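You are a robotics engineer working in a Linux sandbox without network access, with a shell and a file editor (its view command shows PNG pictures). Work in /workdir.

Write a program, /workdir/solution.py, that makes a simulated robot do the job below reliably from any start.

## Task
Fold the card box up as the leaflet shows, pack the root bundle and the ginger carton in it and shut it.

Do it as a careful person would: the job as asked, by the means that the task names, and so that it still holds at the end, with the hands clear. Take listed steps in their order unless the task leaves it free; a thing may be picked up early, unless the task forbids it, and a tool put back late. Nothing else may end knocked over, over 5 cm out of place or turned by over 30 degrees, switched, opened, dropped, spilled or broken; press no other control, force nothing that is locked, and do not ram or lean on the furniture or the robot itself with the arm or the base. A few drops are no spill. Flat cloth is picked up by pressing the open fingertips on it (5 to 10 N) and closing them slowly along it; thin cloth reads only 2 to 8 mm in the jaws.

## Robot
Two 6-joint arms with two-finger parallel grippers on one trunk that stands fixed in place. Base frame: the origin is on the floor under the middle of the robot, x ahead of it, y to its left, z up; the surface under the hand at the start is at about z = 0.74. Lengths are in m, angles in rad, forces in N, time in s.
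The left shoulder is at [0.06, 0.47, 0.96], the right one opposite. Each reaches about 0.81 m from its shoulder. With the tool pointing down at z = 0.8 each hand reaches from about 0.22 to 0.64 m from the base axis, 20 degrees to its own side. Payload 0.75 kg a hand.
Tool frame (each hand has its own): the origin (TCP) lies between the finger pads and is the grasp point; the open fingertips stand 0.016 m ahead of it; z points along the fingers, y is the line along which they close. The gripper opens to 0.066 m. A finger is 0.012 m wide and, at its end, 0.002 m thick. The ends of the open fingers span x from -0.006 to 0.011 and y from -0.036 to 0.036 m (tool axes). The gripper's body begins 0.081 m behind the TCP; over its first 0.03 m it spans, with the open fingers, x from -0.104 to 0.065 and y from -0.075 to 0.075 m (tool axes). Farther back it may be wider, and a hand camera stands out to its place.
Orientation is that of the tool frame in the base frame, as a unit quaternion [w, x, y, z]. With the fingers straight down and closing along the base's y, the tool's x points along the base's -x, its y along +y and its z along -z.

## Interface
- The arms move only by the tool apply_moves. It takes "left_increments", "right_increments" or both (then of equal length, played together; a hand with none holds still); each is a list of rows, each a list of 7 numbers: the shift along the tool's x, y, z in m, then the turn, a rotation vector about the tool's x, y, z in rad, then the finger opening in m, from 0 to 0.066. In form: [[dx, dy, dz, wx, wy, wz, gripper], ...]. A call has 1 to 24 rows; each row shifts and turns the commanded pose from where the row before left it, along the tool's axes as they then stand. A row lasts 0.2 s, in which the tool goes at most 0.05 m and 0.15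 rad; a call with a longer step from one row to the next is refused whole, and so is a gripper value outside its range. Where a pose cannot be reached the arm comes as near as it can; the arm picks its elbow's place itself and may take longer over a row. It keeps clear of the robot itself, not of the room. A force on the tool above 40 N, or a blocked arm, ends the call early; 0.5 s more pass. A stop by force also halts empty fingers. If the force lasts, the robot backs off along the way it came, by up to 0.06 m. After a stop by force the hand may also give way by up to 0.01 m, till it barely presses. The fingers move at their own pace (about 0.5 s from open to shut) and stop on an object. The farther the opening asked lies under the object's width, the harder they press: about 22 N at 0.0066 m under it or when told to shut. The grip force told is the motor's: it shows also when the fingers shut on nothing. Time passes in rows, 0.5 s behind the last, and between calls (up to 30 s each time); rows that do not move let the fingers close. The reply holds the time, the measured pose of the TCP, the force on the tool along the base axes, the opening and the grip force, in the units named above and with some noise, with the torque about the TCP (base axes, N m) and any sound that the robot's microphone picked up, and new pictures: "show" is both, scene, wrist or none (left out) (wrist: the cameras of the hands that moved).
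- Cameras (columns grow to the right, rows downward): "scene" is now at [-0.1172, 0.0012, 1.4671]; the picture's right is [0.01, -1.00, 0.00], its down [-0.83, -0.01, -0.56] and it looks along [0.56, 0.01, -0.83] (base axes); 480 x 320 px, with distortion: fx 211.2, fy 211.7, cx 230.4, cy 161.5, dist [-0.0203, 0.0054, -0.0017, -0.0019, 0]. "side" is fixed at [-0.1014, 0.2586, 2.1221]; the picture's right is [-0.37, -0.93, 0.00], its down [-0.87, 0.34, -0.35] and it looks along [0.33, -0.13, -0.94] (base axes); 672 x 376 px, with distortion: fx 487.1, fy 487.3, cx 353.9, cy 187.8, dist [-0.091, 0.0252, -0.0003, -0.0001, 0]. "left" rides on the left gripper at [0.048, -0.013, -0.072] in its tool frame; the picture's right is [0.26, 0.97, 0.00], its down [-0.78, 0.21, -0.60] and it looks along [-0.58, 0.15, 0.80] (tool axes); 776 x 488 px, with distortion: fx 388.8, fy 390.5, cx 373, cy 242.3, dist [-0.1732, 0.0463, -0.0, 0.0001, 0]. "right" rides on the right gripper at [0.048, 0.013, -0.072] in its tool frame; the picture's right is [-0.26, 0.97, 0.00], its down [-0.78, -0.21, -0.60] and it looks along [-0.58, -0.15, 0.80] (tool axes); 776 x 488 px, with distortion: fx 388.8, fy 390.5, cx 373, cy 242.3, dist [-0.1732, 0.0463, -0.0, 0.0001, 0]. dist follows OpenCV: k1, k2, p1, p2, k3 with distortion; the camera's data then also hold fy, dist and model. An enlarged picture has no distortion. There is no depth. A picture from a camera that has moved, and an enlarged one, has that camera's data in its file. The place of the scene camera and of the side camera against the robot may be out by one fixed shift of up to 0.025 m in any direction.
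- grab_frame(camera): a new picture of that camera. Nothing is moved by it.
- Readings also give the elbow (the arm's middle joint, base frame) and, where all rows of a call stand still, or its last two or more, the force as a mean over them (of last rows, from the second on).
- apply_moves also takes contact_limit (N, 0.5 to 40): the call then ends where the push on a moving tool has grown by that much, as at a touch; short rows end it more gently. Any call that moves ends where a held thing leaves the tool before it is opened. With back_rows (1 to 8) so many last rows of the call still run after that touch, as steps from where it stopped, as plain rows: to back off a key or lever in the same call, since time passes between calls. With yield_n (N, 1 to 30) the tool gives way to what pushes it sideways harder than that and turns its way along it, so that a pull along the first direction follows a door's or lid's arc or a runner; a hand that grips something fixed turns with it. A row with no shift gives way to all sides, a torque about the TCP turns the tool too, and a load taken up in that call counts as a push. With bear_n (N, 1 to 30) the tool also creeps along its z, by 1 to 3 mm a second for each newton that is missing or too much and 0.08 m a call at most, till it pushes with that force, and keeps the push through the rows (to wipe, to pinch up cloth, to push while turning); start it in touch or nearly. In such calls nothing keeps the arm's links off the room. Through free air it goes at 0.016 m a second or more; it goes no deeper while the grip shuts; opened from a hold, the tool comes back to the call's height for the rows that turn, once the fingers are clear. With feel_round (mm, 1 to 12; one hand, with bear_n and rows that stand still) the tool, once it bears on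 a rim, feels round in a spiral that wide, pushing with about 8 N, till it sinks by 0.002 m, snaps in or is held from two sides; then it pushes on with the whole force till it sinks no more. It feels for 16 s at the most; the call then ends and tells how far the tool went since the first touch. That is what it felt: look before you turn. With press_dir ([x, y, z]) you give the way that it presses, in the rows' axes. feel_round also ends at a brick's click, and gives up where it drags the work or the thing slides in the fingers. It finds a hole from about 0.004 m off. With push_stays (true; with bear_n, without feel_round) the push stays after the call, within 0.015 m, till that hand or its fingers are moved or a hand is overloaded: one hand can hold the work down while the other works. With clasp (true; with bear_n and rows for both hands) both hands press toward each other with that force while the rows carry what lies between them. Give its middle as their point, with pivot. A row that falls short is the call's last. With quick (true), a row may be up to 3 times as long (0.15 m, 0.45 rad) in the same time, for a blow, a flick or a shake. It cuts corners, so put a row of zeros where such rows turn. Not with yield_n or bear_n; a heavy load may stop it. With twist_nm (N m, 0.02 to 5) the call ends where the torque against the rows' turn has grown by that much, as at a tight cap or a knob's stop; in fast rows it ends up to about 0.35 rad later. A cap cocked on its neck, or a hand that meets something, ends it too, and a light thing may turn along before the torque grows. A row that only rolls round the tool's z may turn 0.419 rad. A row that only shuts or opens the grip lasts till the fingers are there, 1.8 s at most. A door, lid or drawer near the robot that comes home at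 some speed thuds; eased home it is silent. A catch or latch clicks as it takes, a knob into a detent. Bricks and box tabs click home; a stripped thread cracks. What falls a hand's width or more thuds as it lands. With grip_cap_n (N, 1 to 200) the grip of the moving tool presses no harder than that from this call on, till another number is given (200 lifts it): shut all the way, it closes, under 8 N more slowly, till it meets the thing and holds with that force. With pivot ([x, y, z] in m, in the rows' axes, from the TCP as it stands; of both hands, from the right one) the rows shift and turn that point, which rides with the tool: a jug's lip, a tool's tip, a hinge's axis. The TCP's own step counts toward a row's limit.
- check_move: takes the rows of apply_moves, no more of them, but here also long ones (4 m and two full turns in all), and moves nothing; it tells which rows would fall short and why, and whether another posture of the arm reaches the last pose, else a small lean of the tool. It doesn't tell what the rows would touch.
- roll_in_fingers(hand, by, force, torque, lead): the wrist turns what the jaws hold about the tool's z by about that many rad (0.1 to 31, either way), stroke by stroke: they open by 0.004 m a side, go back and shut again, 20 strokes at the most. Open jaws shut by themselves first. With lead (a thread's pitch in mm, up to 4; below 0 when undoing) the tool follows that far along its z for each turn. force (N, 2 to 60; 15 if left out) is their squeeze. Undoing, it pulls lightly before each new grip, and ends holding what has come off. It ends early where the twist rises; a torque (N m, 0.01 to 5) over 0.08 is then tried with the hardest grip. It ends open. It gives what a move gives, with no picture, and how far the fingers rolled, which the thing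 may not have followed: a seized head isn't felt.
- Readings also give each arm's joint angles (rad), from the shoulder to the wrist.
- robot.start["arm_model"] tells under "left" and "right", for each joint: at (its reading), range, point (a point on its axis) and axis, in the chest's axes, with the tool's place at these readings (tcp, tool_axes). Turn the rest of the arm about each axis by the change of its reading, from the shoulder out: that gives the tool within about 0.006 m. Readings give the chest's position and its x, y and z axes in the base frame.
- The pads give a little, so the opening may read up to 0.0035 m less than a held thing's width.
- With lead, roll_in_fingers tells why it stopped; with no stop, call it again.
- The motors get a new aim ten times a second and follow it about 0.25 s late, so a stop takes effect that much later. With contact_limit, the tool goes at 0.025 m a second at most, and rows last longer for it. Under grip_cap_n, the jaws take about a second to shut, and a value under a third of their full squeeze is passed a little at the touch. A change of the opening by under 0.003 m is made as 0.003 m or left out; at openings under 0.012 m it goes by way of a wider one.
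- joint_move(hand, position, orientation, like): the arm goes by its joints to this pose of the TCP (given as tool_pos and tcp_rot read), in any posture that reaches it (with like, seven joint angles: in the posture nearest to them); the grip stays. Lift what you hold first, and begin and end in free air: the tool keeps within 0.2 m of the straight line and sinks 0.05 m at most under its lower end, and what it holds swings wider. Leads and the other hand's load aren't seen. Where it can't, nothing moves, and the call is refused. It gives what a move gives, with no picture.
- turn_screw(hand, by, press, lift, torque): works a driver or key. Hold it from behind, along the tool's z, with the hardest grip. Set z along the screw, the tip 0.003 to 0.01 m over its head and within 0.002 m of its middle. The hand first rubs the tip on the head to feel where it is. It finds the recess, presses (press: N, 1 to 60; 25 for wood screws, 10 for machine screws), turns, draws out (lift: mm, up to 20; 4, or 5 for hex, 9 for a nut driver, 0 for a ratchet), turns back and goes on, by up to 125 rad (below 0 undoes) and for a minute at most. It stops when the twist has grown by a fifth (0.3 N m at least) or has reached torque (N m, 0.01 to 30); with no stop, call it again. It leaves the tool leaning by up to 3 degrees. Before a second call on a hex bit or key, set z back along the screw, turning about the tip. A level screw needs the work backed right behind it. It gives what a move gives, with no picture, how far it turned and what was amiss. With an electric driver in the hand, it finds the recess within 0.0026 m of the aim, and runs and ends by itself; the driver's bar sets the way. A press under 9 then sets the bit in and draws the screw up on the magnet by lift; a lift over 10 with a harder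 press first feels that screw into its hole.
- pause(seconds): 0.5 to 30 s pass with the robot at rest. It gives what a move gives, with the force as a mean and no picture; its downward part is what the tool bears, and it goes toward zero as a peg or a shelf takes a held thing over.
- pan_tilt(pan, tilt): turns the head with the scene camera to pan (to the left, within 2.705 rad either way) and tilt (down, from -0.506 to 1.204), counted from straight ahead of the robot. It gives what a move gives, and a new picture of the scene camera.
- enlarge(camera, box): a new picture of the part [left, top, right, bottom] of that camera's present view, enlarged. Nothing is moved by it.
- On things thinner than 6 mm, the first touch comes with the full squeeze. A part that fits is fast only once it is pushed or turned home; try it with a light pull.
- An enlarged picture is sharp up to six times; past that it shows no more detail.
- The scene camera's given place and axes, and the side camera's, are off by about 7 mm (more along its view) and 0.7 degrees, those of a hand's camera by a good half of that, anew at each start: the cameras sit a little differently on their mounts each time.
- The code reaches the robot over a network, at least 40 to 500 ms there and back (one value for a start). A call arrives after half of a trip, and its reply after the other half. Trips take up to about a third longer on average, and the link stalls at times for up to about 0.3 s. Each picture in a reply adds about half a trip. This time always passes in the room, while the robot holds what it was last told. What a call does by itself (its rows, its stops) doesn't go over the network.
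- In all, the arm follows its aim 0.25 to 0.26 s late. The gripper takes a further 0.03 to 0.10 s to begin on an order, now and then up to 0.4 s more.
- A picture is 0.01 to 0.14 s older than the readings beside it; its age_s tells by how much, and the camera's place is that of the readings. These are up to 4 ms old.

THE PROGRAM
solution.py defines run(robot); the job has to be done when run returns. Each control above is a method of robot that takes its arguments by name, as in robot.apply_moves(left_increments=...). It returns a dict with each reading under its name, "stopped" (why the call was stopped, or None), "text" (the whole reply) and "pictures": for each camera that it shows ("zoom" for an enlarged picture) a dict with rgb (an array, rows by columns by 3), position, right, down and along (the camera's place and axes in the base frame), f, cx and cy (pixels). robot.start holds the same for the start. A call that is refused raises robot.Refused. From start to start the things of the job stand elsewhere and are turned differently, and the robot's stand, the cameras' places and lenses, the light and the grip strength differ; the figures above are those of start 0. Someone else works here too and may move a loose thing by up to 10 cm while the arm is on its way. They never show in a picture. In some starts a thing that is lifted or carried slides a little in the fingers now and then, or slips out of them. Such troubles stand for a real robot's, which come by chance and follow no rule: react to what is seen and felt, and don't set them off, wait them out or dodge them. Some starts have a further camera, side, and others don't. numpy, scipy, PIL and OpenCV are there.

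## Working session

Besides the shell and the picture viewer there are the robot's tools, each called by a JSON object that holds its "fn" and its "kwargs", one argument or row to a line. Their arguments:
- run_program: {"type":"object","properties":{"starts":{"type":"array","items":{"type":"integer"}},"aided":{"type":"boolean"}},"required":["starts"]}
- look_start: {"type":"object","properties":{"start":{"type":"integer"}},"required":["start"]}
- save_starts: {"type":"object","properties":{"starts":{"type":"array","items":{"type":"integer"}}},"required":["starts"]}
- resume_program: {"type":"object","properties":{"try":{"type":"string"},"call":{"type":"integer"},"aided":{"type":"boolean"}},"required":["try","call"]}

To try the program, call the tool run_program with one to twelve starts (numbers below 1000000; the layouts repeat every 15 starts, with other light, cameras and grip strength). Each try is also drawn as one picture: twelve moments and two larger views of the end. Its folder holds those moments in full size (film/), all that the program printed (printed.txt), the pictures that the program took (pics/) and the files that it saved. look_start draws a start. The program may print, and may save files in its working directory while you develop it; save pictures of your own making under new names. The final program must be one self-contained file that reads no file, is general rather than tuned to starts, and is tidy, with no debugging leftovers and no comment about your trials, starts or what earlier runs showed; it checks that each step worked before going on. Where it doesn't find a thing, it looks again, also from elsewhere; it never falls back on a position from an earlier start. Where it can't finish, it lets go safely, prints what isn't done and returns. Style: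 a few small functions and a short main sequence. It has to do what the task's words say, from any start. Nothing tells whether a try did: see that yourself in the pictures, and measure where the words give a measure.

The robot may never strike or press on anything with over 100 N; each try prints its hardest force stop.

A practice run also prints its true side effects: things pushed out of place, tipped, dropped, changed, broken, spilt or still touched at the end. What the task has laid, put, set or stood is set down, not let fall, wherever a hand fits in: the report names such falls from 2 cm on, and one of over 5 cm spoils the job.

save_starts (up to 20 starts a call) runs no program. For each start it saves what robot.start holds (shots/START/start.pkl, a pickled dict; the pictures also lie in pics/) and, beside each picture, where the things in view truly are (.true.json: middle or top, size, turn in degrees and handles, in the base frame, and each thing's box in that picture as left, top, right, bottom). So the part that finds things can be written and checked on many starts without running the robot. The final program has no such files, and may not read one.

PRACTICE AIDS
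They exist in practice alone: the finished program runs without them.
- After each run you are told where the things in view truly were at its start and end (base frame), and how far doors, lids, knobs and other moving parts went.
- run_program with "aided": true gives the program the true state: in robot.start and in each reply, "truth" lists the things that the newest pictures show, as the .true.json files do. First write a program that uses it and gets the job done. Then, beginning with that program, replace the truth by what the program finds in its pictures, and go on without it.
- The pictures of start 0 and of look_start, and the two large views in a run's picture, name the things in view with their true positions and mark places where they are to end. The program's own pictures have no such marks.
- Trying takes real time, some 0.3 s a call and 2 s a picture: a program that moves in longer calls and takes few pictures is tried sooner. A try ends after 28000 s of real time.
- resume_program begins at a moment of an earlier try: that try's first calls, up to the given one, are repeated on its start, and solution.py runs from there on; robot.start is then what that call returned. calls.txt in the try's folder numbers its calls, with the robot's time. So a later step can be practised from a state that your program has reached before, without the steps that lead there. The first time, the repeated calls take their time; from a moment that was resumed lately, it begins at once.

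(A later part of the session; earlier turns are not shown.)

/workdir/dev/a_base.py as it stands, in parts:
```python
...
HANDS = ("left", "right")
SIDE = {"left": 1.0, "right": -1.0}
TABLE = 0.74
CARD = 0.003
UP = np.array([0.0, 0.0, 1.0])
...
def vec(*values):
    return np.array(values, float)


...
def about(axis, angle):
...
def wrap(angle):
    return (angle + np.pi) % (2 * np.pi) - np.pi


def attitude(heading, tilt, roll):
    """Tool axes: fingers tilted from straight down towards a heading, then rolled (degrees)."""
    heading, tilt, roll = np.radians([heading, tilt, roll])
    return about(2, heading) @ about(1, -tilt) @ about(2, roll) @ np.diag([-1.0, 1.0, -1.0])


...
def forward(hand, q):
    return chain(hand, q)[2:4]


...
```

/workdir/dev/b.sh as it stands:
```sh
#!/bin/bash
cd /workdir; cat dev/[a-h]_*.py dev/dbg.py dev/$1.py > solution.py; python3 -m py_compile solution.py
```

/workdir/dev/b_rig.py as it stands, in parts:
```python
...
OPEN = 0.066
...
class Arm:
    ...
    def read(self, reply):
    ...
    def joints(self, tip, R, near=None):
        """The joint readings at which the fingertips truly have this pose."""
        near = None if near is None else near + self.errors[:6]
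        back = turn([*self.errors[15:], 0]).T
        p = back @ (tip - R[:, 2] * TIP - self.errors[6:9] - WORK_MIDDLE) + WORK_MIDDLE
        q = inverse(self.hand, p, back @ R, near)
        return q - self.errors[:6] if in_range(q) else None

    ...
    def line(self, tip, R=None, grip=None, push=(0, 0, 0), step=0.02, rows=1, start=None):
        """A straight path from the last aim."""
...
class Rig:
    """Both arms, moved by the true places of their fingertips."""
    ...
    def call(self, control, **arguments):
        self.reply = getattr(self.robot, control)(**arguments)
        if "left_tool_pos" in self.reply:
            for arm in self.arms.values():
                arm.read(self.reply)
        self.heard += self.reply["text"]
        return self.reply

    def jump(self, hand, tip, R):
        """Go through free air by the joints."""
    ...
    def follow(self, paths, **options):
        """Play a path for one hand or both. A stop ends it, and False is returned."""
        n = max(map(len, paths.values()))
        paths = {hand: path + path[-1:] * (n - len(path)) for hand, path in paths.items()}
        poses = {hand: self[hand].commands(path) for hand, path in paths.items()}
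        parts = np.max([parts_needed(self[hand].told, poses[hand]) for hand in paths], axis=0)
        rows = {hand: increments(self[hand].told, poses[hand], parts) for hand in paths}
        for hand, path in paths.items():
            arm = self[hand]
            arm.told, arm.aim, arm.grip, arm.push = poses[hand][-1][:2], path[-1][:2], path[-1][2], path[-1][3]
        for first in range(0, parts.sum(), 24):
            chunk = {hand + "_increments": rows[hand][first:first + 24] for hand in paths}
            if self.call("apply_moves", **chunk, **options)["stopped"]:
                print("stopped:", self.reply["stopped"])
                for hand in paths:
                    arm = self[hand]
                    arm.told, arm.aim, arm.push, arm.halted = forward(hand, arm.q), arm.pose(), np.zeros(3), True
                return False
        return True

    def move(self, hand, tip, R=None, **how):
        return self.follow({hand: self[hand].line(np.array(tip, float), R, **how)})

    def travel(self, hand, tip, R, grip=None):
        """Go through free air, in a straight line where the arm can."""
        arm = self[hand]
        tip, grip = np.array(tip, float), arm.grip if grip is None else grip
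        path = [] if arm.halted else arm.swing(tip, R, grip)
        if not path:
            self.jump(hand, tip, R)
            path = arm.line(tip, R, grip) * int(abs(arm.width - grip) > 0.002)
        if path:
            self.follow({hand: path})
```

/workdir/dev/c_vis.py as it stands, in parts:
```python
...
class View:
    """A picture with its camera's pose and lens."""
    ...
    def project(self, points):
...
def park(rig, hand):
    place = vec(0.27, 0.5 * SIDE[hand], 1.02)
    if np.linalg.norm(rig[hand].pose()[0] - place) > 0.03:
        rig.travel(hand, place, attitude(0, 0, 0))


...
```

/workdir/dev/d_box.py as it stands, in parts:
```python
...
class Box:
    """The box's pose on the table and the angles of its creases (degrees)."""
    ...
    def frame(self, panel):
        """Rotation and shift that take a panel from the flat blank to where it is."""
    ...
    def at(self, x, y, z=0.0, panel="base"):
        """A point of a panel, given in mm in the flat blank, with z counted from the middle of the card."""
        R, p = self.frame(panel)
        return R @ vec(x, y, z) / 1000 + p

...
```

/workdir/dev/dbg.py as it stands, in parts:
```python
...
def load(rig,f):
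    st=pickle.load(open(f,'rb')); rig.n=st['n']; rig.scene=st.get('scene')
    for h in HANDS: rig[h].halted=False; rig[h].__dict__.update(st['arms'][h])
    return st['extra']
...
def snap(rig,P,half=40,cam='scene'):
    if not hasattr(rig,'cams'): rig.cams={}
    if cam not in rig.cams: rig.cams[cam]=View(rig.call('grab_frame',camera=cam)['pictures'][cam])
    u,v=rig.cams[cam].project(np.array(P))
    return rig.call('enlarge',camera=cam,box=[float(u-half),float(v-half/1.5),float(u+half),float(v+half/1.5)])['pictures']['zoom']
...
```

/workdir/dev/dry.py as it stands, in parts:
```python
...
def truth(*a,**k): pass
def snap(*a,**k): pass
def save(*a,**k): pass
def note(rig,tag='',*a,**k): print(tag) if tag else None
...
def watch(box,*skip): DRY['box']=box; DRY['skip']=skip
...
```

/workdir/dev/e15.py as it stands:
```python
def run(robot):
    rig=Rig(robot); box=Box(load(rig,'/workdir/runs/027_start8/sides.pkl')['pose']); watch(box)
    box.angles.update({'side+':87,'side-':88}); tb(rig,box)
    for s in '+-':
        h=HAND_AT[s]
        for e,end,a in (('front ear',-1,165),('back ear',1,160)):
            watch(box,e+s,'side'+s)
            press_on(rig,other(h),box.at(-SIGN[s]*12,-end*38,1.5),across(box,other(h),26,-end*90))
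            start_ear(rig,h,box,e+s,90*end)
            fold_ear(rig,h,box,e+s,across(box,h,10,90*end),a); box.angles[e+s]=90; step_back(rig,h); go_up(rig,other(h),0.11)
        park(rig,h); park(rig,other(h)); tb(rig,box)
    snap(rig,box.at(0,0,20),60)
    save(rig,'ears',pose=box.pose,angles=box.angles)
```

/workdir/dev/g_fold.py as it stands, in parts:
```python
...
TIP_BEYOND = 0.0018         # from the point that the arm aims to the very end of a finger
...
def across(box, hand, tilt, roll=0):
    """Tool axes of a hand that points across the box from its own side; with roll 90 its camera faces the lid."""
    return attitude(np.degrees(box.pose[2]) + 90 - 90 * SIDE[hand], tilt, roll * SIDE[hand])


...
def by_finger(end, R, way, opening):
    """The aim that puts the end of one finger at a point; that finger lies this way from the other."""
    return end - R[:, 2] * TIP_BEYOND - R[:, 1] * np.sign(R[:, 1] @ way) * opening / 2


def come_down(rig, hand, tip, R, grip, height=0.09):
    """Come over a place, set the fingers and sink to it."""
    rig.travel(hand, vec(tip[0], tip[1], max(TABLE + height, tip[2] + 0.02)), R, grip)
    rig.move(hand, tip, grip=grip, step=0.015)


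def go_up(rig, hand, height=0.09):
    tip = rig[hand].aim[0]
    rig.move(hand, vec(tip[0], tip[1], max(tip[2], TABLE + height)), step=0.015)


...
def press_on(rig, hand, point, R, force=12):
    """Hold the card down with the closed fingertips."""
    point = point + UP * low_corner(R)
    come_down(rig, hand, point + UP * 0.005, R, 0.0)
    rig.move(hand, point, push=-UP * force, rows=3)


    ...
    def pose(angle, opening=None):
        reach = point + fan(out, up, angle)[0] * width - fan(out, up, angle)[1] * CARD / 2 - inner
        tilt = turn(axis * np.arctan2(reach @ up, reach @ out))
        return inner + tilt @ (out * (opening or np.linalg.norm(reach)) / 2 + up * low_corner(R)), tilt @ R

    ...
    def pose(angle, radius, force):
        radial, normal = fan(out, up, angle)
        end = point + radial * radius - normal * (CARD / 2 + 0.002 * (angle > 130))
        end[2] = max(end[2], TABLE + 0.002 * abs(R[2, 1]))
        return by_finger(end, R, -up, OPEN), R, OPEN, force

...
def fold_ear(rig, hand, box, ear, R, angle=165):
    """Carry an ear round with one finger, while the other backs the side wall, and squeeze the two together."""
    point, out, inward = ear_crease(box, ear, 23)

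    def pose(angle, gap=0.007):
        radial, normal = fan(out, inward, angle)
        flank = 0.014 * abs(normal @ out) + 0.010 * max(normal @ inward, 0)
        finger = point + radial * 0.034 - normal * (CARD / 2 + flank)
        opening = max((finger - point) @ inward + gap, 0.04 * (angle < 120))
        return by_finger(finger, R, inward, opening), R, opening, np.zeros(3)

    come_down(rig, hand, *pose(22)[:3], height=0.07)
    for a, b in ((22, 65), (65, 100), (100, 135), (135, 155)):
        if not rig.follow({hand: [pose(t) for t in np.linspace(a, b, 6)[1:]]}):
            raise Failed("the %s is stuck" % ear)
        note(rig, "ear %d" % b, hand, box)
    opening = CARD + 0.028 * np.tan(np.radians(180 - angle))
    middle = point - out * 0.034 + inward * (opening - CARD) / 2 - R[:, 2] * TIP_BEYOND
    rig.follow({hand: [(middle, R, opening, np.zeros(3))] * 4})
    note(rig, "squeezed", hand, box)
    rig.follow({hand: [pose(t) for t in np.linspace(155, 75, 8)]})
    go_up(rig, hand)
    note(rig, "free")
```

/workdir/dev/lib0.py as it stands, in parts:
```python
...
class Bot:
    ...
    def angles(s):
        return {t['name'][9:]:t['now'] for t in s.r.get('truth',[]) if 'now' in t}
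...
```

```bash
cd /workdir/dev; cat dry.py mont.py; ls ../runs; nproc; free -g
```

```text
# offline dry run: python3 dry.py eN  -> reach / clearance report
import sys,glob,pickle
for f in sorted(glob.glob('/workdir/dev/[a-h]_*.py'))+['/workdir/dev/dbg.py']: exec(compile(open(f).read(),f,'exec'))
from scipy.spatial import cKDTree
def boxpts(x,y,d,st=6):
    g=np.stack(np.meshgrid(*[np.linspace(a,b,int((b-a)/st)+2) for a,b in (x,y,d)],indexing='ij'),-1)
    m=np.zeros(g.shape[:3],bool); m[[0,-1]]=m[:,[0,-1]]=m[:,:,[0,-1]]=True
    return g[m]
PARTS=dict(rail=boxpts((-22,22),(-75,75),(88,120)),cam=boxpts((30,72),(-34,34),(82,127)),brk=boxpts((-112,-25),(-30,30),(108,160)),body=boxpts((-30,30),(-35,35),(97,230)))
def cloud(h,q,e,w):
    p,R=true_tcp(h,q,e); tip=p+R[:,2]*TIP; out={}
    for s in (1,-1):
        out['f%+d'%s]=np.array([(x,s*y,d) for d in np.arange(0,89,4) for y in np.linspace(w*500+d*.14,w*500+2+d*.424,4) for x in np.linspace(-1,1,5)*min(6+d*.344,30)])
    out.update(PARTS); out={k:(v*[1,1,-1]/1000)@R.T+tip for k,v in out.items()}
    el,wr=chain(h,q+e[:6])[:2]; a=unit(wr-el); u=unit(np.cross(a,UP)); v=np.cross(a,u)
    out['fore']=np.array([el+(wr-el)*t+0.035*(np.cos(k)*u+np.sin(k)*v) for t in np.linspace(0,1.05,20) for k in np.arange(0,6.28,.5)])
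    return out
def panelpts(n):
    P=np.float32(PANELS[n][3]); lo,hi=P.min(0),P.max(0)
    return np.array([(x,y,0) for x in np.linspace(lo[0],hi[0],int((hi[0]-lo[0])/3)+2) for y in np.linspace(lo[1],hi[1],int((hi[1]-lo[1])/3)+2) if cv2.pointPolygonTest(P,(x,y),True)>-0.1])/1000
PP={n:panelpts(n) for n in PANELS}
DRY=dict(box=None,tag='',verbose=True)
def clearance(rig):
    C={h:cloud(h,rig[h].q,rig[h].errors,rig[h].width) for h in HANDS}; r={}
    A=[(k,v) for k,v in C['right'].items()]; lab=np.concatenate([[k]*len(v) for k,v in A]); T=cKDTree(np.vstack([v for k,v in A]))
    for k,v in C['left'].items():
        d,i=T.query(v,distance_upper_bound=0.04); j=d.argmin()
        if d[j]<0.02: r['L%s-R%s'%(k,lab[i[j]])]=d[j]
    b=DRY['box']; BP={}
    if b is not None:
        for n in PANELS:
            R,p=b.frame(n); v=PP[n]@R.T+p
            if v[:,2].max()>TABLE+0.008: BP[n]=cKDTree(v)
    for h in HANDS:
        for k,v in C[h].items():
            if k[0]!='f' or k=='fore':
                if v[:,2].min()-TABLE<0.012: r[h[0]+k+'-table']=v[:,2].min()-TABLE
            d=np.maximum(v[:,0]-0.176,v[:,2]-0.833).min()
            if d<0.015: r[h[0]+k+'-slab']=d
            d=np.maximum(0.52-v[:,0],np.maximum(0.16-v[:,1],v[:,2]-1.01)).min()
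            if d<0.01: r[h[0]+k+'-leaf']=d
            for n,T in BP.items():
                d=T.query(v,distance_upper_bound=0.02)[0].min()-0.0015
                if d<(0.002 if k[:2] in('f+','f-') else 0.008) and not (n in DRY.get('skip',()) and k[:2] in('f+','f-')): r[h[0]+k+'-'+n]=d
        q=rig[h].q; m=np.minimum(q-JOINT_RANGE[:,0],JOINT_RANGE[:,1]-q)
        if m.min()<0.12: r[h[0]+'q%d'%(m.argmin()+1)]=m.min()/10
        sp=np.linalg.norm(chain(h,q)[1]-shoulder(h))
        if sp>0.585: r[h[0]+'span']=0.6039-sp
        if abs(q[4])<0.25: r[h[0]+'q5sing']=abs(q[4])/10
    return r
def report(kind,rs):
    m={}
    for r in rs:
        for k,v in r.items(): m[k]=min(m.get(k,1),v)
    if m and DRY['verbose']: print('   %s %s:'%(kind,sys._getframe(2).f_code.co_name+'<'+sys._getframe(3).f_code.co_name),' '.join('%s=%.0f'%(k,v*1000) for k,v in m.items()))
def _jump(self,hand,tip,R):
    arm=self[hand]; q=arm.joints(np.array(tip),R)
    if q is None: raise Failed('jump %s %s'%(hand,tip))
    q0=arm.q.copy(); rs=[]
    for t in np.linspace(0,1,10)[1:]: arm.q=q0+(q-q0)*t; rs.append(clearance(self))
    arm.aim=(np.array(tip,float),R); arm.push=np.zeros(3); arm.halted=False; report('jump '+hand[0],rs)
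def _follow(self,paths,**o):
    n=max(map(len,paths.values())); rs=[]
    for i in range(n):
        for h,path in paths.items():
            tip,R,g,push=path[min(i,len(path)-1)]; a=self[h]; q=a.joints(tip,R,a.q)
            if q is None: raise Failed('reach %s %s'%(h,tip))
            if np.abs(q-a.q).max()>0.6: print('   JOINT JUMP',h,np.round(q-a.q,2))
            a.q=q; a.aim=(tip,R); a.grip=g; a.push=push
            a.width=g if 'grip_cap_n' not in o else a.width
        if i%2==0 or i==n-1: rs.append(clearance(self))
    report('move '+''.join(h[0] for h in paths),rs); return True
Rig.jump=_jump; Rig.follow=_follow
Rig.call=lambda self,c,**a: dict(text='',stopped=None,truth=[])
def truth(*a,**k): pass
def snap(*a,**k): pass
def save(*a,**k): pass
def note(rig,tag='',*a,**k): print(tag) if tag else None
def look(*a,**k): pass
def tb(*a,**k): pass
def zoom(rig,h,P,half=0):
    pos,ax=camera_pose(h,rig[h].q,rig[h].errors); d=(P-pos)@ax; DRY.setdefault("z",0) or print("cam",pos,"px",d[:2]/d[2]*390,"dist",d[2]); DRY["z"]=1
def watch(box,*skip): DRY['box']=box; DRY['skip']=skip
class Rb: start=pickle.load(open('/workdir/shots/0/start.pkl','rb'))
if __name__=='__main__':
    exec(open('/workdir/dev/%s.py'%sys.argv[1]).read()); run(Rb())
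import sys,glob,cv2,numpy as np
run=glob.glob(f'/workdir/runs/{int(sys.argv[1]):03d}_*')[0]
pat=sys.argv[2] if len(sys.argv)>2 else 'zoom'
cols=int(sys.argv[3]) if len(sys.argv)>3 else 3
w=int(sys.argv[4]) if len(sys.argv)>4 else 480
sl=eval('slice(%s)'%sys.argv[5]) if len(sys.argv)>5 else slice(None)
fs=sorted(f for f in glob.glob(run+'/pics/*.png') if any(p in f.split('/')[-1] for p in pat.split(',')) and not f.split('/')[-1].startswith('000'))[sl]
I=[]
for f in fs:
    im=cv2.imread(f); im=np.clip(255*(im/255.)**0.8,0,255).astype(np.uint8)
    im=cv2.resize(im,(w,int(w/1.6)),interpolation=cv2.INTER_AREA); cv2.putText(im,f.split('/')[-1][:3],(3,16),0,0.55,(0,255,255),2); I.append(im)
while len(I)%cols: I.append(I[0]*0)
cv2.imwrite('/tmp/a.png',np.vstack([np.hstack(I[i:i+cols]) for i in range(0,len(I),cols)]))
002_start14
003_start14
004_start13
005_start14
006_start3
007_start3
008_start3
009_start3
010_start3
011_start3
012_start3
013_start3
014_start3
015_start3
016_start8
017_start8
018_start8
019_start8
020_start8
021_start8
022_start8
023_start8
024_start8
025_start8
026_start8
027_start8
028_start8
029_start8
2
               total        used        free      shared  buff/cache   available
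Mem:               3           0           3           0           0           3
Swap:              0           0           0
```

```bash
cd /workdir/runs/029_start8; ls . film pics; cat printed.txt | cut -c1-200; cat calls.txt | tail -80 | cut -c1-160
```

```text
.:
calls.txt
ears.pkl
film
film.png
pics
printed.txt
solution.py

film:
00_374s.png
01_374s.png
02_374s.png
03_396s.png
04_419s.png
05_443s.png
06_489s.png
07_519s.png
08_547s.png
09_556s.png
10_556s.png
11_556s.png

pics:
188_scene.json
188_scene.png
189_scene.json
189_scene.png
240_scene.json
240_scene.png
290_scene.json
290_scene.png
291_scene.json
291_scene.png
292_zoom.json
292_zoom.png
BOX #153 [ 0.362 -0.005 -1.606] {'side+': 87, 'side-': 88}
ear #159 r err [ 2.  -0.7 -2.2] F [16. -8.  4.] w 36.2 rfe=38 ls=89 lbe=-18 rs=83 rbe=-12 lfe=-18
ear #160 r err [ 1.1 -3.4 -2.5] F [ 15. -11.   3.] w 36.2 rfe=104 rs=86
free #162  rfe=51 rs=82
ear 65 #165 r err [ 1.2 -0.5 -0.5] F [14. -8.  3.] w 39.9 rfe=66 rs=85
ear 100 #166 r err [ 0.5 -1.2 -1.2] F [ 15. -10.   4.] w 42.8 rfe=99 rs=88
ear 135 #167 r err [-1.1 -1.1 -1.2] F [ 6. -6.  5.] w 38.9 rfe=132 rs=86
ear 155 #168 r err [-0.7  0.3 -0.2] F [-5.  1. -5.] w 27.5 rfe=148 rs=79
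stopped: stopped in row 4 (right hand): the held thing left the tool; the commanded pose is now the measured one
squeezed #169 r err [0. 0. 0.] F [ 8. -5.  0.] w 13.6 rfe=166 rs=82
free #171  rfe=91 rs=86
ear #182 r err [ 1.  -0.  -2.9] F [ 18. -18.   4.] w 36.0 rbe=-7 rs=82
ear #183 r err [ 2.  -0.9 -6. ] F [-18.  18.  -6.] w 36.0 rbe=-9
free #185  rbe=-12 rs=74
ear 65 #188 r err [ 0.7  0.3 -2.3] F [ 17. -17.   2.] w 40.1 rbe=-8 rs=75
ear 100 #189 r err [ 1.4 -2.  -5.3] F [-16.  19.  -6.] w 43.0 rs=79
ear 135 #190 r err [ 0.9 -1.6 -3.3] F [-8.  9. -7.] w 39.1 rbe=-9
ear 155 #191 r err [ 1.1 -2.2 -3.4] F [-18.  15.  -6.] w 28.2 
squeezed #192 r err [ 0.6 -0.8 -3.6] F [-16.  15.  -6.] w 13.3 
free #194  
BOX #201 [ 0.342  0.048 -1.553] {'side+': 87, 'front ear+': 90, 'back ear+': 90, 'side-': 88}
ear #207 l err [12.4  9.  26. ] F [-14.  -7.   5.] w 36.0 ls=78
ear #208 l err [11.9  9.7 26.1] F [-12.  -9.   4.] w 36.0 
free #210  
ear 65 #213 l err [11.   7.4 24.4] F [-14.  -8.   3.] w 40.1 lfe=-2 ls=93
ear 100 #214 l err [10.9  8.  23.5] F [-14. -10.   2.] w 43.3 lfe=-5 ls=107
ear 135 #215 l err [11.1  8.2 24.7] F [-12. -11.   3.] w 39.3 lfe=-8 ls=105
ear 155 #216 l err [12.   8.4 24.8] F [-6. -5.  2.] w 27.7 
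squeezed #217 l err [ 9.9  7.7 21.5] F [4. 4. 2.] w 10.9 ls=108
free #219  ls=89
ear #229 l err [10.2  7.8 29.1] F [-14. -15.   3.] w 36.2 lbe=-12 ls=81
ear #230 l err [ 9.4  9.4 25.2] F [15. 18. -8.] w 36.2 
free #232  
ear 65 #235 l err [ 7.5  8.7 29.3] F [-12. -13.   4.] w 40.1 lbe=-10
ear 100 #236 l err [10.   8.3 24.8] F [13. 18. -6.] w 43.2 lbe=-12 ls=85
ear 135 #237 l err [12.1  7.7 25.6] F [14. 16. -7.] w 39.3 ls=82
ear 155 #238 l err [10.1  7.8 23.7] F [13. 15. -5.] w 28.1 
squeezed #239 l err [ 6.4  5.5 13.1] F [10. 12. -4.] w 13.1 
free #241  ls=72
BOX #248 [ 0.34   0.046 -1.536] {'side+': 87, 'front ear+': 90, 'back ear+': 90, 'side-': 88, 'front ear-': 90, 'back ear-': 90}
CHECKPOINT ears call 250
171 409.5 s apply_moves
172 410.2 s apply_moves
173 411.8 s apply_moves
174 413.7 s apply_moves
175 419.1 s apply_moves
176 420.2 s apply_moves
177 422.0 s apply_moves
178 423.2 s apply_moves
179 425.8 s joint_move
180 427.1 s apply_moves
181 428.6 s apply_moves
182 430.6 s apply_moves
183 432.6 s apply_moves
184 434.3 s apply_moves
185 435.7 s apply_moves
186 437.6 s apply_moves
187 439.0 s apply_moves
188 440.6 s apply_moves
189 442.6 s apply_moves
190 444.7 s apply_moves
191 446.3 s apply_moves
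192 447.6 s apply_moves
193 449.8 s apply_moves
194 451.3 s apply_moves
195 452.1 s apply_moves
196 453.9 s apply_moves
197 455.8 s apply_moves
198 458.0 s apply_moves
199 463.4 s apply_moves
200 464.3 s apply_moves
201 464.4 s grab_frame
202 467.9 s apply_moves
203 469.7 s apply_moves
204 470.9 s apply_moves
205 475.8 s apply_moves
206 477.4 s apply_moves
207 479.4 s apply_moves
208 481.3 s apply_moves
209 483.1 s apply_moves
210 484.4 s apply_moves
211 486.2 s apply_moves
212 487.6 s apply_moves
213 489.1 s apply_moves
214 490.7 s apply_moves
215 492.8 s apply_moves
216 495.1 s apply_moves
217 496.4 s apply_moves
218 498.6 s apply_moves
219 500.1 s apply_moves
220 500.9 s apply_moves
221 502.5 s apply_moves
222 504.4 s apply_moves
223 509.8 s apply_moves
224 510.9 s apply_moves
225 512.7 s apply_moves
226 513.9 s apply_moves
227 518.8 s apply_moves
228 520.5 s apply_moves
229 522.4 s apply_moves
230 524.4 s apply_moves
231 526.2 s apply_moves
232 527.5 s apply_moves
233 529.3 s apply_moves
234 530.6 s apply_moves
235 532.2 s apply_moves
236 534.3 s apply_moves
237 536.4 s apply_moves
238 537.9 s apply_moves
239 539.3 s apply_moves
240 541.5 s apply_moves
241 543.0 s apply_moves
242 543.9 s apply_moves
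243 545.4 s apply_moves
244 547.4 s apply_moves
245 549.6 s apply_moves
246 555.0 s apply_moves
247 556.1 s apply_moves
248 556.2 s grab_frame
249 556.3 s grab_frame
250 556.3 s enlarge
```

View /workdir/runs/029_start8/film.png

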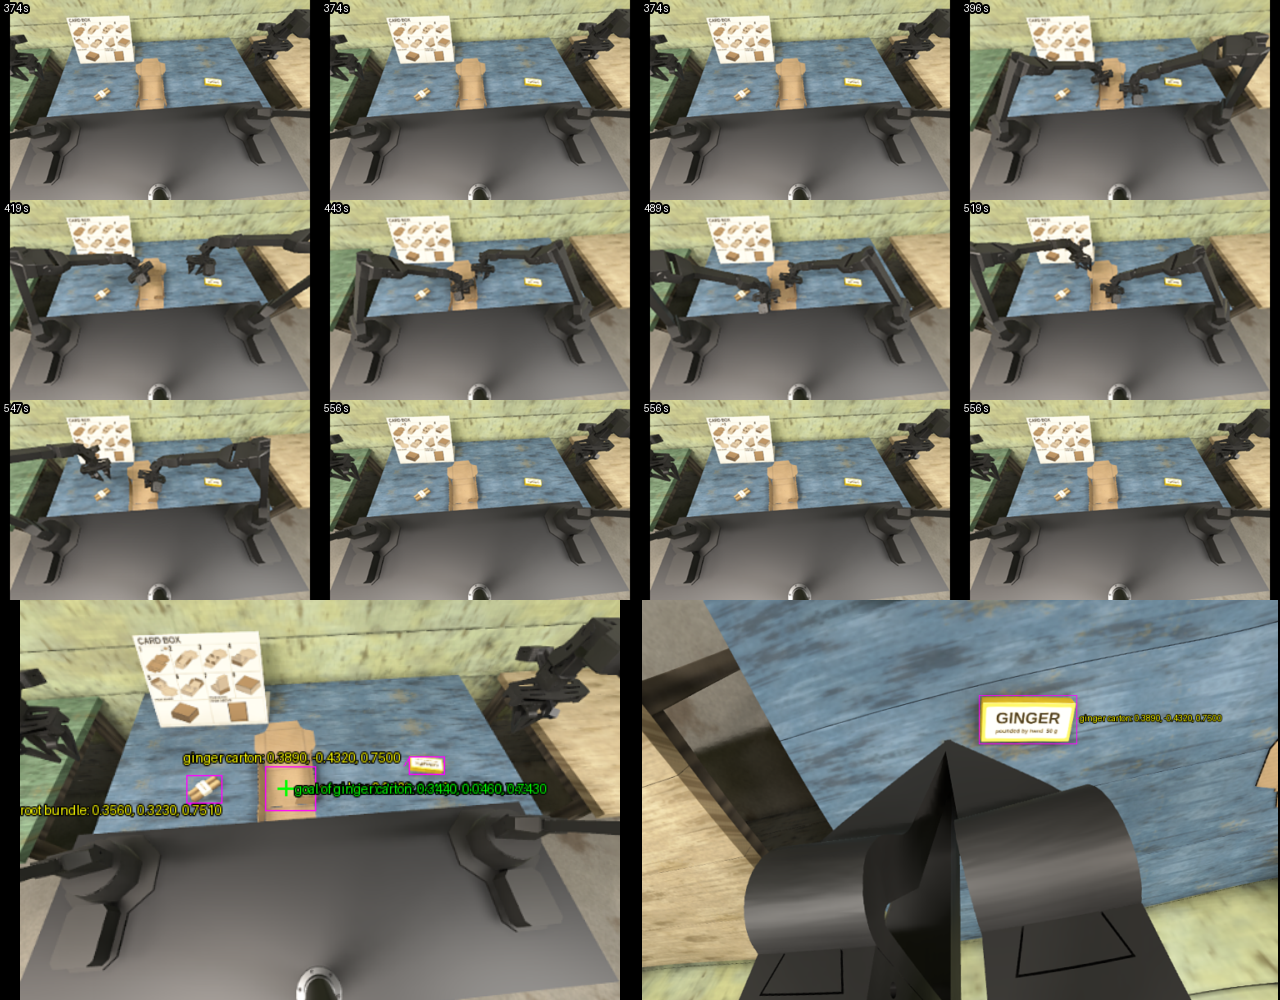

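View /workdir/runs/029_start8/pics/188_scene.png

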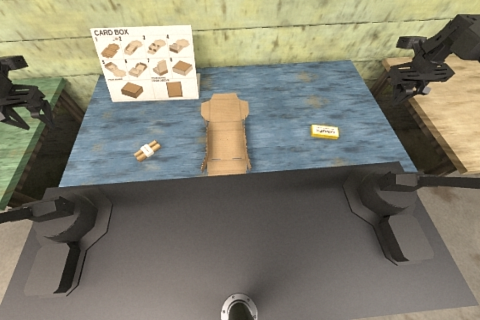

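```bash
cd /workdir/dev; python3 - <<'E'
import re
s=open('b_rig.py').read()
s=s.replace('''                for hand in paths:
                    arm = self[hand]
                    arm.told, arm.aim, arm.push, arm.halted = forward(hand, arm.q), arm.pose(), np.zeros(3), True
''','''                for hand, arm in self.arms.items():
                    arm.told, arm.aim, arm.push, arm.halted = forward(hand, arm.q), arm.pose(), np.zeros(3), True
''')
s=s.replace('''        if not path:
            self.jump(hand, tip, R)
            path = arm.line(tip, R, grip) * int(abs(arm.width - grip) > 0.002)
        if path:
            self.follow({hand: path})''','''        if path:
            self.follow({hand: path})
        if not path or np.linalg.norm(arm.pose()[0] - tip) > 0.006:
            self.jump(hand, tip, R)
            if abs(arm.width - grip) > 0.002:
                self.set_grip(hand, grip)

    def set_grip(self, hand, grip, rows=1, **options):
        self[hand].grip = grip
        self.call("apply_moves", **{hand + "_increments": [[0.0] * 6 + [float(grip)]] * rows}, **options)''')
open('b_rig.py','w').write(s)
s=open('g_fold.py').read()
s=s.replace('''    middle = point - out * 0.034 + inward * (opening - CARD) / 2 - R[:, 2] * TIP_BEYOND
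    rig.follow({hand: [(middle, R, opening, np.zeros(3))] * 4})
''','''    middle = point - out * 0.034 + inward * (opening - CARD) / 2 - R[:, 2] * TIP_BEYOND
    rig.move(hand, middle, rows=2)
    rig.set_grip(hand, opening, rows=2)
''')
s=s.replace("    rig.follow({hand: [pose(t) for t in np.linspace(155, 75, 8)]})","    rig.set_grip(hand, 0.03)\n    rig.follow({hand: [pose(t) for t in np.linspace(145, 75, 8)]})")
open('g_fold.py','w').write(s)
s=open('e15.py').read()
s=s.replace("(('front ear',-1,165),('back ear',1,160))","(('front ear',-1,158),('back ear',1,158))")
open('e15.py','w').write(s)
E
./b.sh e15
```

```text
(no output)
```

{"fn": "resume_program", "kwargs": {
  "try": "027_start8",
  "call": 152,
  "aided": true
}}

```text
start 8: the program ran to its end; ended at 572 s after 105 calls; force stops 0; side effects: none; picture: runs/030_start8/film.png
truly, at the start (base frame, m): card box middle [0.403, 0.006, 0.741], turned -164.0 degrees; root bundle middle [0.356, 0.323, 0.751], turned -51.0 degrees; card box inside top [0.403, 0.004, 0.743], turned -164.0 degrees; ginger carton middle [0.389, -0.432, 0.75], turned 77.0 degrees; card box right front ear middle [0.278, 0.077, 0.741], turned to -0.0 degrees (shut 90.0, open 0.0); card box right back ear middle [0.334, -0.118, 0.741], turned to 0.0 degrees (shut 90.0, open 0.0); card box right lid wing middle [0.371, -0.21, 0.741], turned to 0.0 degrees (shut 90.0, open 0.0); card box front wall middle [0.375, 0.103, 0.741], turned to -0.0 degrees (shut 90.0, open 0.0); card box wall top middle [0.367, 0.129, 0.741], turned to -0.0 degrees (shut 90.0, open 0.0); card box right side middle [0.306, -0.022, 0.741], turned to -0.0 degrees (shut 90.0, open 0.0); card box inner wall middle [0.36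, 0.155, 0.741], turned to 0.0 degrees (shut 90.0, open 0.0); card box lid middle [0.457, -0.183, 0.741], turned to 0.0 degrees (shut 90.0, open 0.0); card box back wall middle [0.431, -0.091, 0.741], turned to -0.0 degrees (shut 90.0, open 0.0); card box lid flap middle [0.483, -0.27, 0.741], turned to 0.0 degrees (shut 90.0, open 0.0); card box left front ear middle [0.471, 0.132, 0.741], turned to -0.0 degrees (shut 90.0, open 0.0); card box left side middle [0.5, 0.034, 0.741], turned to -0.0 degrees (shut 90.0, open 0.0)
truly, at the end (base frame, m): card box middle [0.355, -0.003, 0.742], turned -92.0 degrees; root bundle middle [0.356, 0.323, 0.751], turned -51.0 degrees; card box inside top [0.357, -0.003, 0.743], turned -92.0 degrees; ginger carton middle [0.389, -0.432, 0.75], turned 77.0 degrees
truly, parts that move: card box right front ear turns from 90 (shut) to 0 (open) degrees: -0 at the start, -11.6 to 168.9 on the way, 90.8 at the end; card box right back ear turns from 90 (shut) to 0 (open) degrees: 0 at the start, -12.2 to 163.8 on the way, 86.5 at the end; card box right lid wing turns from 90 (shut) to 0 (open) degrees: 0 at the start, 0 to 0.1 on the way, 0 at the end; card box front wall turns from 90 (shut) to 0 (open) degrees: -0 at the start, -0 to 0.1 on the way, 0.1 at the end; card box wall top turns from 90 (shut) to 0 (open) degrees: -0 at the start, -0.1 to -0 on the way, -0.1 at the end; card box right side turns from 90 (shut) to 0 (open) degrees: -0 at the start, -0 to 92 on the way, 80.1 at the end; card box inner wall turns from 90 (shut) to 0 (open) degrees: 0 at the start, 0 to 0.1 on the way, 0.1 at the end; card box lid turns from 90 (shut) to 0 (open) degrees: 0 at the start, -0.1 to 0 on the way, -0 at the end
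88}
ear #159 r err [ 2.2 -1.2 -1.9] F [16. -8.  4.] w 36.2 rfe=37 ls=89 lbe=-18 rs=82 rbe=-12 lfe=-18
ear #160 r err [ 0.6 -3.6 -2.9] F [ 15. -12.   3.] w 36.2 rfe=103 rs=86
free #162  rfe=50 rs=82
ear 65 #165 r err [ 0.6 -0.3 -0.3] F [14. -7.  3.] w 39.9 rfe=66 rs=85
ear 100 #166 r err [ 0.3 -1.3 -1.3] F [ 15. -10.   3.] w 42.8 rfe=100 rs=88
ear 135 #167 r err [-1.2 -1.2 -0.6] F [ 13. -10.   3.] w 38.9 rfe=132 rs=85
ear 155 #168 r err [-0.2  0.5  0.8] F [ 6. -5. -1.] w 27.5 rfe=149 rs=79
squeezed #170 r err [-0.7  2.2  1.7] F [-1.  2. -0.] w 14.5 rfe=169 rs=92
free #173  rfe=91 rs=86
ear #183 r err [ 2.9  1.9 -2.6] F [ 17. -16.   3.] w 35.7 rbe=30 rs=81
ear #184 r err [ 2.9  3.  -3.6] F [-18.  21.  -7.] w 35.9 rbe=83
free #186  rbe=40
ear 65 #189 r err [ 1.   2.  -2.1] F [ 18. -17.   4.] w 39.4 rbe=56 rs=84
ear 100 #190 r err [ 2.5  1.4 -4.2] F [-17.  19.  -6.] w 42.5 rbe=92 rs=87
ear 135 #191 r err [-1.   0.7 -3.3] F [-16.  17.  -6.] w 39.6 rbe=129 rs=85
ear 155 #192 r err [-1.1  0.1 -3.3] F [-17.  15.  -7.] w 27.7 rbe=147 rs=79
squeezed #194 r err [ 0.   1.3 -2.5] F [-11.  11.  -1.] w 14.6 rbe=164 rs=82
free #197  rbe=87 rs=80
BOX #204 [ 0.358  0.002 -1.623] {'side+': 87, 'front ear+': 90, 'back ear+': 90, 'side-': 88}
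ear #210 l err [-1.3  1.   1.3] F [-17.  -9.   4.] w 36.2 lfe=41 ls=86
ear #211 l err [ 0.6 -2.   0.1] F [-14. -13.   5.] w 36.2 lfe=102 ls=90
free #213  lfe=50 ls=87
ear 65 #216 l err [-1.  -0.5  2. ] F [-13.  -9.   4.] w 39.9 lfe=59 ls=89
ear 100 #217 l err [-0.3 -0.5  2.1] F [-11. -10.   3.] w 42.8 lfe=96 ls=92
ear 135 #218 l err [ 1.6 -0.9  2. ] F [-13. -12.   4.] w 38.8 lfe=132
ear 155 #219 l err [ 1.3 -0.4  1.8] F [-8. -8.  5.] w 27.5 lfe=147 ls=83
squeezed #221 l err [-0.7  1.   1. ] F [-4. -4.  4.] w 13.9 lfe=168 ls=90
free #224  lfe=95 ls=86
ear #234 l err [-1.8  1.9  0.7] F [-17. -20.   4.] w 36.6 lbe=32 ls=81
ear #235 l err [-4.8  3.7 -5. ] F [16. 24. -9.] w 36.6 lbe=83 ls=84
free #237  lbe=40 ls=82
ear 65 #240 l err [-1.4  1.9 -0.9] F [-18. -20.   3.] w 40.3 lbe=55 ls=87
ear 100 #241 l err [-0.9  1.3 -5.4] F [16. 22. -7.] w 43.3 lbe=94 ls=92
ear 135 #242 l err [-0.5  1.3 -4.9] F [16. 19. -6.] w 40.5 lbe=133 ls=88
ear 155 #243 l err [ 0.3 -0.2 -2.6] F [15. 18. -7.] w 27.5 lbe=150 ls=79
squeezed #245 l err [-0.7 -2.5 -2.3] F [11. 13. -2.] w 14.6 lbe=165 ls=82
free #248  lbe=97
BOX #255 [ 0.354 -0.004 -1.606] {'side+': 87, 'front ear+': 90, 'back ear+': 90, 'side-': 88, 'front ear-': 90, 'back ear-': 90}
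CHECKPOINT ears call 257
```

```bash
cd /workdir; python3 dev/mont.py 30 zoom 1 900; ls runs/030_start8/pics
```

```text
188_scene.json
188_scene.png
189_scene.json
189_scene.png
244_scene.json
244_scene.png
298_scene.json
298_scene.png
299_scene.json
299_scene.png
300_zoom.json
300_zoom.png
```

View /tmp/a.png

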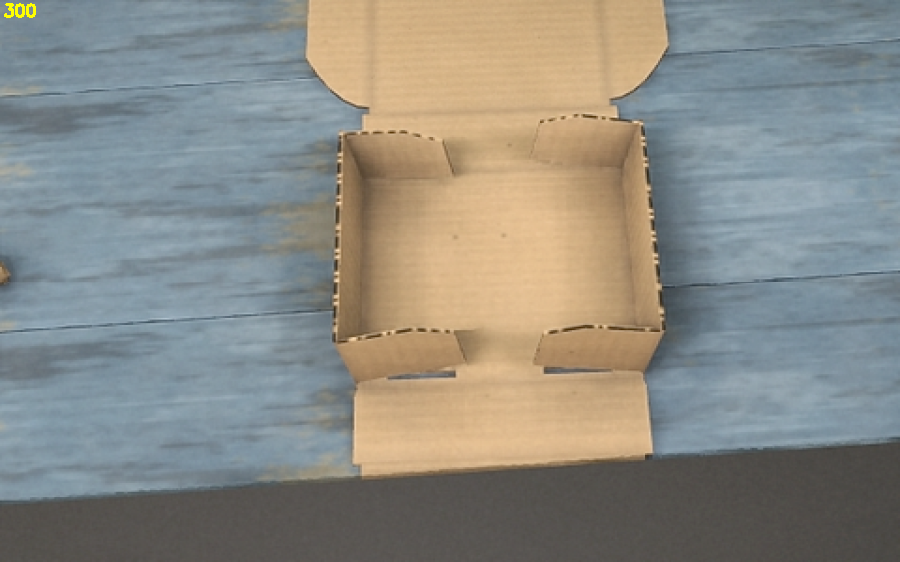

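```bash
cd /workdir; ls shots; cat > /tmp/top.py <<'E'
import sys,glob,pickle,json
for f in sorted(glob.glob('/workdir/dev/[a-d]_*.py')): exec(open(f).read())
I=[]
for k in range(15):
    s=pickle.load(open(f'/workdir/shots/{k}/start.pkl','rb'))
    v=View(s['pictures']['scene'])
    xs,ys=np.arange(0.95,0.1,-0.004),np.arange(0.8,-0.8,-0.004)
    g=np.stack(np.broadcast_arrays(xs[:,None],ys[None],TABLE),-1)
    px=v.project(g).astype(np.float32)
    im=cv2.remap(v.rgb,px[...,0],px[...,1],cv2.INTER_LINEAR)[...,::-1].copy()
    for x,y in ((0.3,0.48),(0.3,-0.48),(0.79,0),(0.36,0)):
        cv2.circle(im,(int((0.8-y)/0.004),int((0.95-x)/0.004)),3,(0,0,255),-1)
    cv2.putText(im,str(k),(3,16),0,0.6,(0,255,255),2)
    I.append(im)
cv2.imwrite('/tmp/a.png',np.vstack([np.hstack(I[i:i+3]) for i in range(0,15,3)]))
E
python3 /tmp/top.py
```

```text
0
1
10
11
12
13
14
2
3
4
5
6
7
8
9
```

View /tmp/a.png

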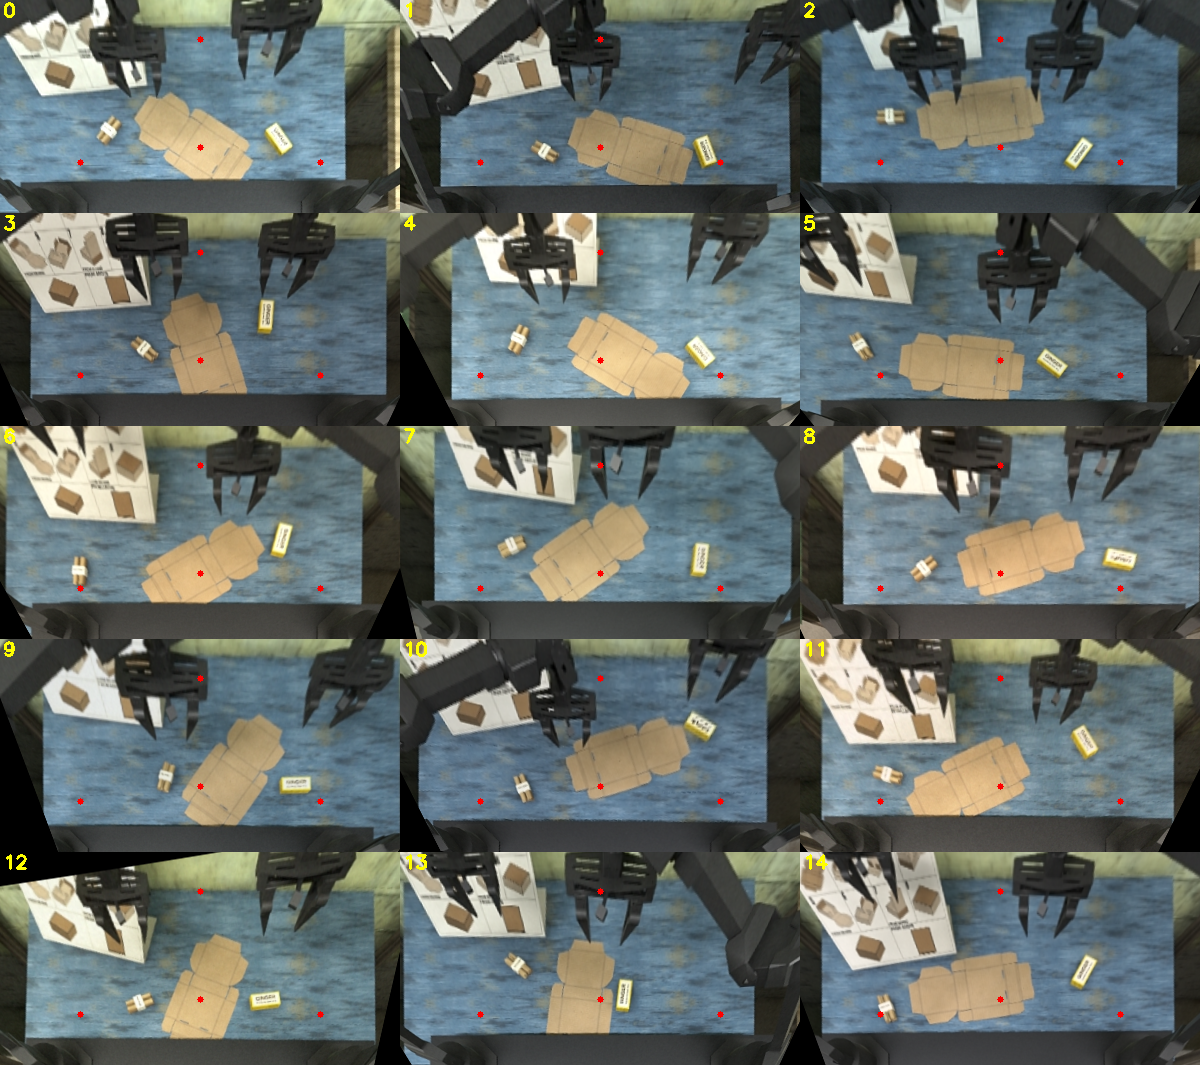

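```bash
cd /workdir/dev
cat > h_front.py <<'E'


# ---------------------------------------------------------------- carrying

def facing(box, degrees, tilt, roll=0):
    """Tool axes of a hand that points so many degrees to the left of the way from the front wall to the lid."""
    return attitude(np.degrees(box.pose[2]) + 90 + degrees, tilt, roll)


class Hold:
    """A hand that pinches a wall of the box."""

    def __init__(self, rig, hand, box, point, R, thickness):
        self.rig, self.hand, self.box, self.lift = rig, hand, box, np.zeros(2)
        come_down(rig, hand, point, R, 0.034)
        rig.set_grip(hand, 0.0, rows=3)
        note(rig, "pinched", hand, box)
        axes, origin = box.frame("base")
        self.point, self.R = axes.T @ (point - origin), axes.T @ R

    def carry(self, pose=None, height=0.0, pitch=0.0):
        """Take the box to a pose and a height, with its lid's end raised by so many degrees."""
        start, arm = np.r_[self.box.pose, self.lift], self.rig[self.hand]
        change = np.r_[self.box.pose if pose is None else pose, height, pitch] - start
        change[2] = wrap(change[2])
        path = []
        for t in np.linspace(0, 1, int(np.linalg.norm(change / [0.012, 0.012, 0.06, 0.006, 2.5])) + 3)[1:]:
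            x, y, yaw, z, pitch = start + change * t
            axes = about(2, yaw) @ about(0, np.radians(pitch))
            path.append((vec(x, y, TABLE + CARD / 2 + z) + axes @ self.point, axes @ self.R, 0.0, np.zeros(3)))
        self.rig.follow({self.hand: path})
        self.box.pose, self.lift = (start + change)[:3], (start + change)[3:]
        note(self.rig, "carried", self.hand, self.box)

    def let_go(self):
        self.rig.set_grip(self.hand, 0.03)
        go_up(self.rig, self.hand)


def low_finger(end, R, opening=OPEN):
    """The aim that puts the end of the lower finger at a point, but not into the table."""
    return by_finger(vec(end[0], end[1], max(end[2], TABLE + 0.002 * abs(R[2, 1]))), R, -UP, opening)


def front_bent(box, front, top):
    return box.bent({"front": front, "top": top, "inner": top})


def raise_front(rig, hand, box):
    path = []
    for t in np.linspace(0, 2, 31):
        front, top = np.interp(t, [0, 1, 2], [0, 90, 90]), np.interp(t, [0, 1, 2], [0, 24, 48])
        bent = front_bent(box, front, top)
        R = facing(box, 0, np.interp(t, [0, 1, 2], [50, 45, 35]))  @ about(2, np.pi / 2 * SIDE[hand])
        end = bent.at(0, np.interp(t, [0, 0.5], [-166, -163]), -1.5, "inner")
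        path.append((low_finger(end, R), R, OPEN, bent.frame("inner")[0][:, 2] * (1 + 2 * t)))
    for part in np.array_split(np.arange(len(path)), 4):
        rig.follow({hand: [path[i] for i in part]})
        note(rig, "front", hand, box)
    rig.follow({hand: [(*row[:3], np.zeros(3)) for row in path[-2:8:-2]]})
    go_up(rig, hand, 0.15)
    note(rig, "free")


def roll_over(rig, hand, box):
    R = facing(box, 0, 0) @ about(2, np.pi / 2 * SIDE[hand])
    ahead = box.frame("base")[0][:, 1]
    path = []
    for t in np.linspace(0, 2, 31):
        front, top = np.interp(t, [0, 1, 2], [35, 90, 90]), np.interp(t, [0, 1, 2], [10, 45, 88])
        bent = front_bent(box, front, top)
        end = bent.at(0, np.interp(t, [0, 1, 2], [-168, -165, -160]), -1.5 - np.interp(t, [0, 0.7], [7, 1.5]), "inner")
        back = box.at(0, -76.7 - 1.5 - np.interp(t, [1, 1.5], [4, 0]), 0)
        opening = np.clip((end - back) @ ahead, 0.04 * (t < 1), OPEN)
        path.append((by_finger(end, R, ahead, opening), R, opening, bent.frame("inner")[0][:, 2] * min(4 * t, 5) * (t < 1.6)))
    come_down(rig, hand, *path[0][:3], height=0.14)
    for part in np.array_split(np.arange(len(path)), 6):
        rig.follow({hand: [path[i] for i in part]})
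        note(rig, "roll", hand, box)
    rig.set_grip(hand, 0.0, rows=4)
    note(rig, "squeezed", hand, box)
E
cat > h_items.py <<'E'


# ---------------------------------------------------------------- the two items

def grasp_axes(arm, point, yaw):
    """Upright tool axes with the jaws across an item, turned so that the wrist is farthest from its limits."""
    options = [attitude(np.degrees(yaw) + flip, 0, 0) for flip in (0, 180)]
    return min(options, key=lambda R: abs((lambda q: 9 if q is None else q[5])(arm.joints(point, R))))


def pick(rig, hand, item, height=0.010):
    point = vec(item[0], item[1], TABLE + height)
    come_down(rig, hand, point, grasp_axes(rig[hand], point, item[2]), OPEN)
    rig.set_grip(hand, 0.0, rows=2)
    note(rig, "picked w %.3f" % rig[hand].width)
    go_up(rig, hand, 0.07)


def put(rig, hand, item, height=0.010):
    point = vec(item[0], item[1], TABLE + height)
    come_down(rig, hand, point, grasp_axes(rig[hand], point, item[2]), 0.0)
    rig.set_grip(hand, OPEN)
    go_up(rig, hand)
E
cat > e16.py <<'E'
def run(robot):
    rig=Rig(robot); d=load(rig,'/workdir/runs/030_start8/ears.pkl'); box=Box(d['pose'],d['angles']); box.angles.update({'side+':80,'side-':82})
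    pick(rig,'left',vec(0.3545,0.3225,np.radians(-51))); put(rig,'left',vec(0.34,0.49,0)); park(rig,'left')
    save(rig,'moved',pose=box.pose,angles=box.angles)
    watch(box,'side+')
    hold=Hold(rig,'right',box,box.at(76.6+24,10,0,'side+'),across(box,'right',15,90),CARD)
    hold.carry(height=0.02); snap(rig,box.at(0,0,20),70)
    hold.carry(vec(0.375,0.06,-np.pi),0.02); snap(rig,box.at(0,0,20),70); truth(rig)
    R=facing(box,0,50)@about(2,np.pi/2)
    come_down(rig,'left',low_finger(box.at(0,-192,-1.5),R)+UP*0.002,R,OPEN)
    rig.move('left',low_finger(box.at(0,-168,-1.5),R)+UP*0.001); note(rig,'under','left',box)
    hold.carry(); hold.let_go(); watch(box,'inner','front')
    press_on(rig,'right',box.at(0,25,1.5),facing(box,150,28,90)); snap(rig,box.at(0,-50,20),70); truth(rig)
    raise_front(rig,'left',box); snap(rig,box.at(0,-50,20),50)
    save(rig,'raised',pose=box.pose,angles=box.angles)
    roll_over(rig,'left',box); snap(rig,box.at(0,-50,20),50)
    rig.set_grip('left',0.04); note(rig,'open'); go_up(rig,'left',0.12); go_up(rig,'right',0.12)
    for h in HANDS: park(rig,h)
    truth(rig); snap(rig,box.at(0,-50,20),50)
    save(rig,'front',pose=box.pose,angles=box.angles)
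E
cat >> dry.py <<'E'
E
python3 - <<'E'
s=open('/workdir/dev/dry.py').read()
s=s.replace("Rig.jump=_jump;","def _sg(self,h,g,rows=1,**o): self[h].grip=g; self[h].width=g\nRig.set_grip=_sg; Rig.jump=_jump;")
open('/workdir/dev/dry.py','w').write(s)
E
python3 dry.py e16
```

```text
picked w 0.000
pinched
carried
   move r carry<run: rf-1-front ear-=2
carried
under
carried
   move r move<press_on: rf+1-back ear+=1
   move l raise_front<run: rf+1-back ear+=1
front
   move l raise_front<run: rf+1-back ear+=1 Lf+1-Rrail=3
front
   move l raise_front<run: Lf+1-Rrail=1 rf+1-back ear+=1 lq6=-0
frontTraceback (most recent call last):
  File "/workdir/dev/dry.py", line 87, in <module>
    exec(open('/workdir/dev/%s.py'%sys.argv[1]).read()); run(Rb())
                                                         ~~~^^^^^^
  File "<string>", line 14, in run
  File "/workdir/dev/h_front.py", line 58, in raise_front
    rig.follow({hand: [path[i] for i in part]})
    ~~~~~~~~~~^^^^^^^^^^^^^^^^^^^^^^^^^^^^^^^^^
  File "/workdir/dev/dry.py", line 67, in _follow
    if q is None: raise Failed('reach %s %s'%(h,tip))
                  ^^^^^^^^^^^^^^^^^^^^^^^^^^^^^^^^^^^
Failed: reach left [0.375  0.0754 0.8191]
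```

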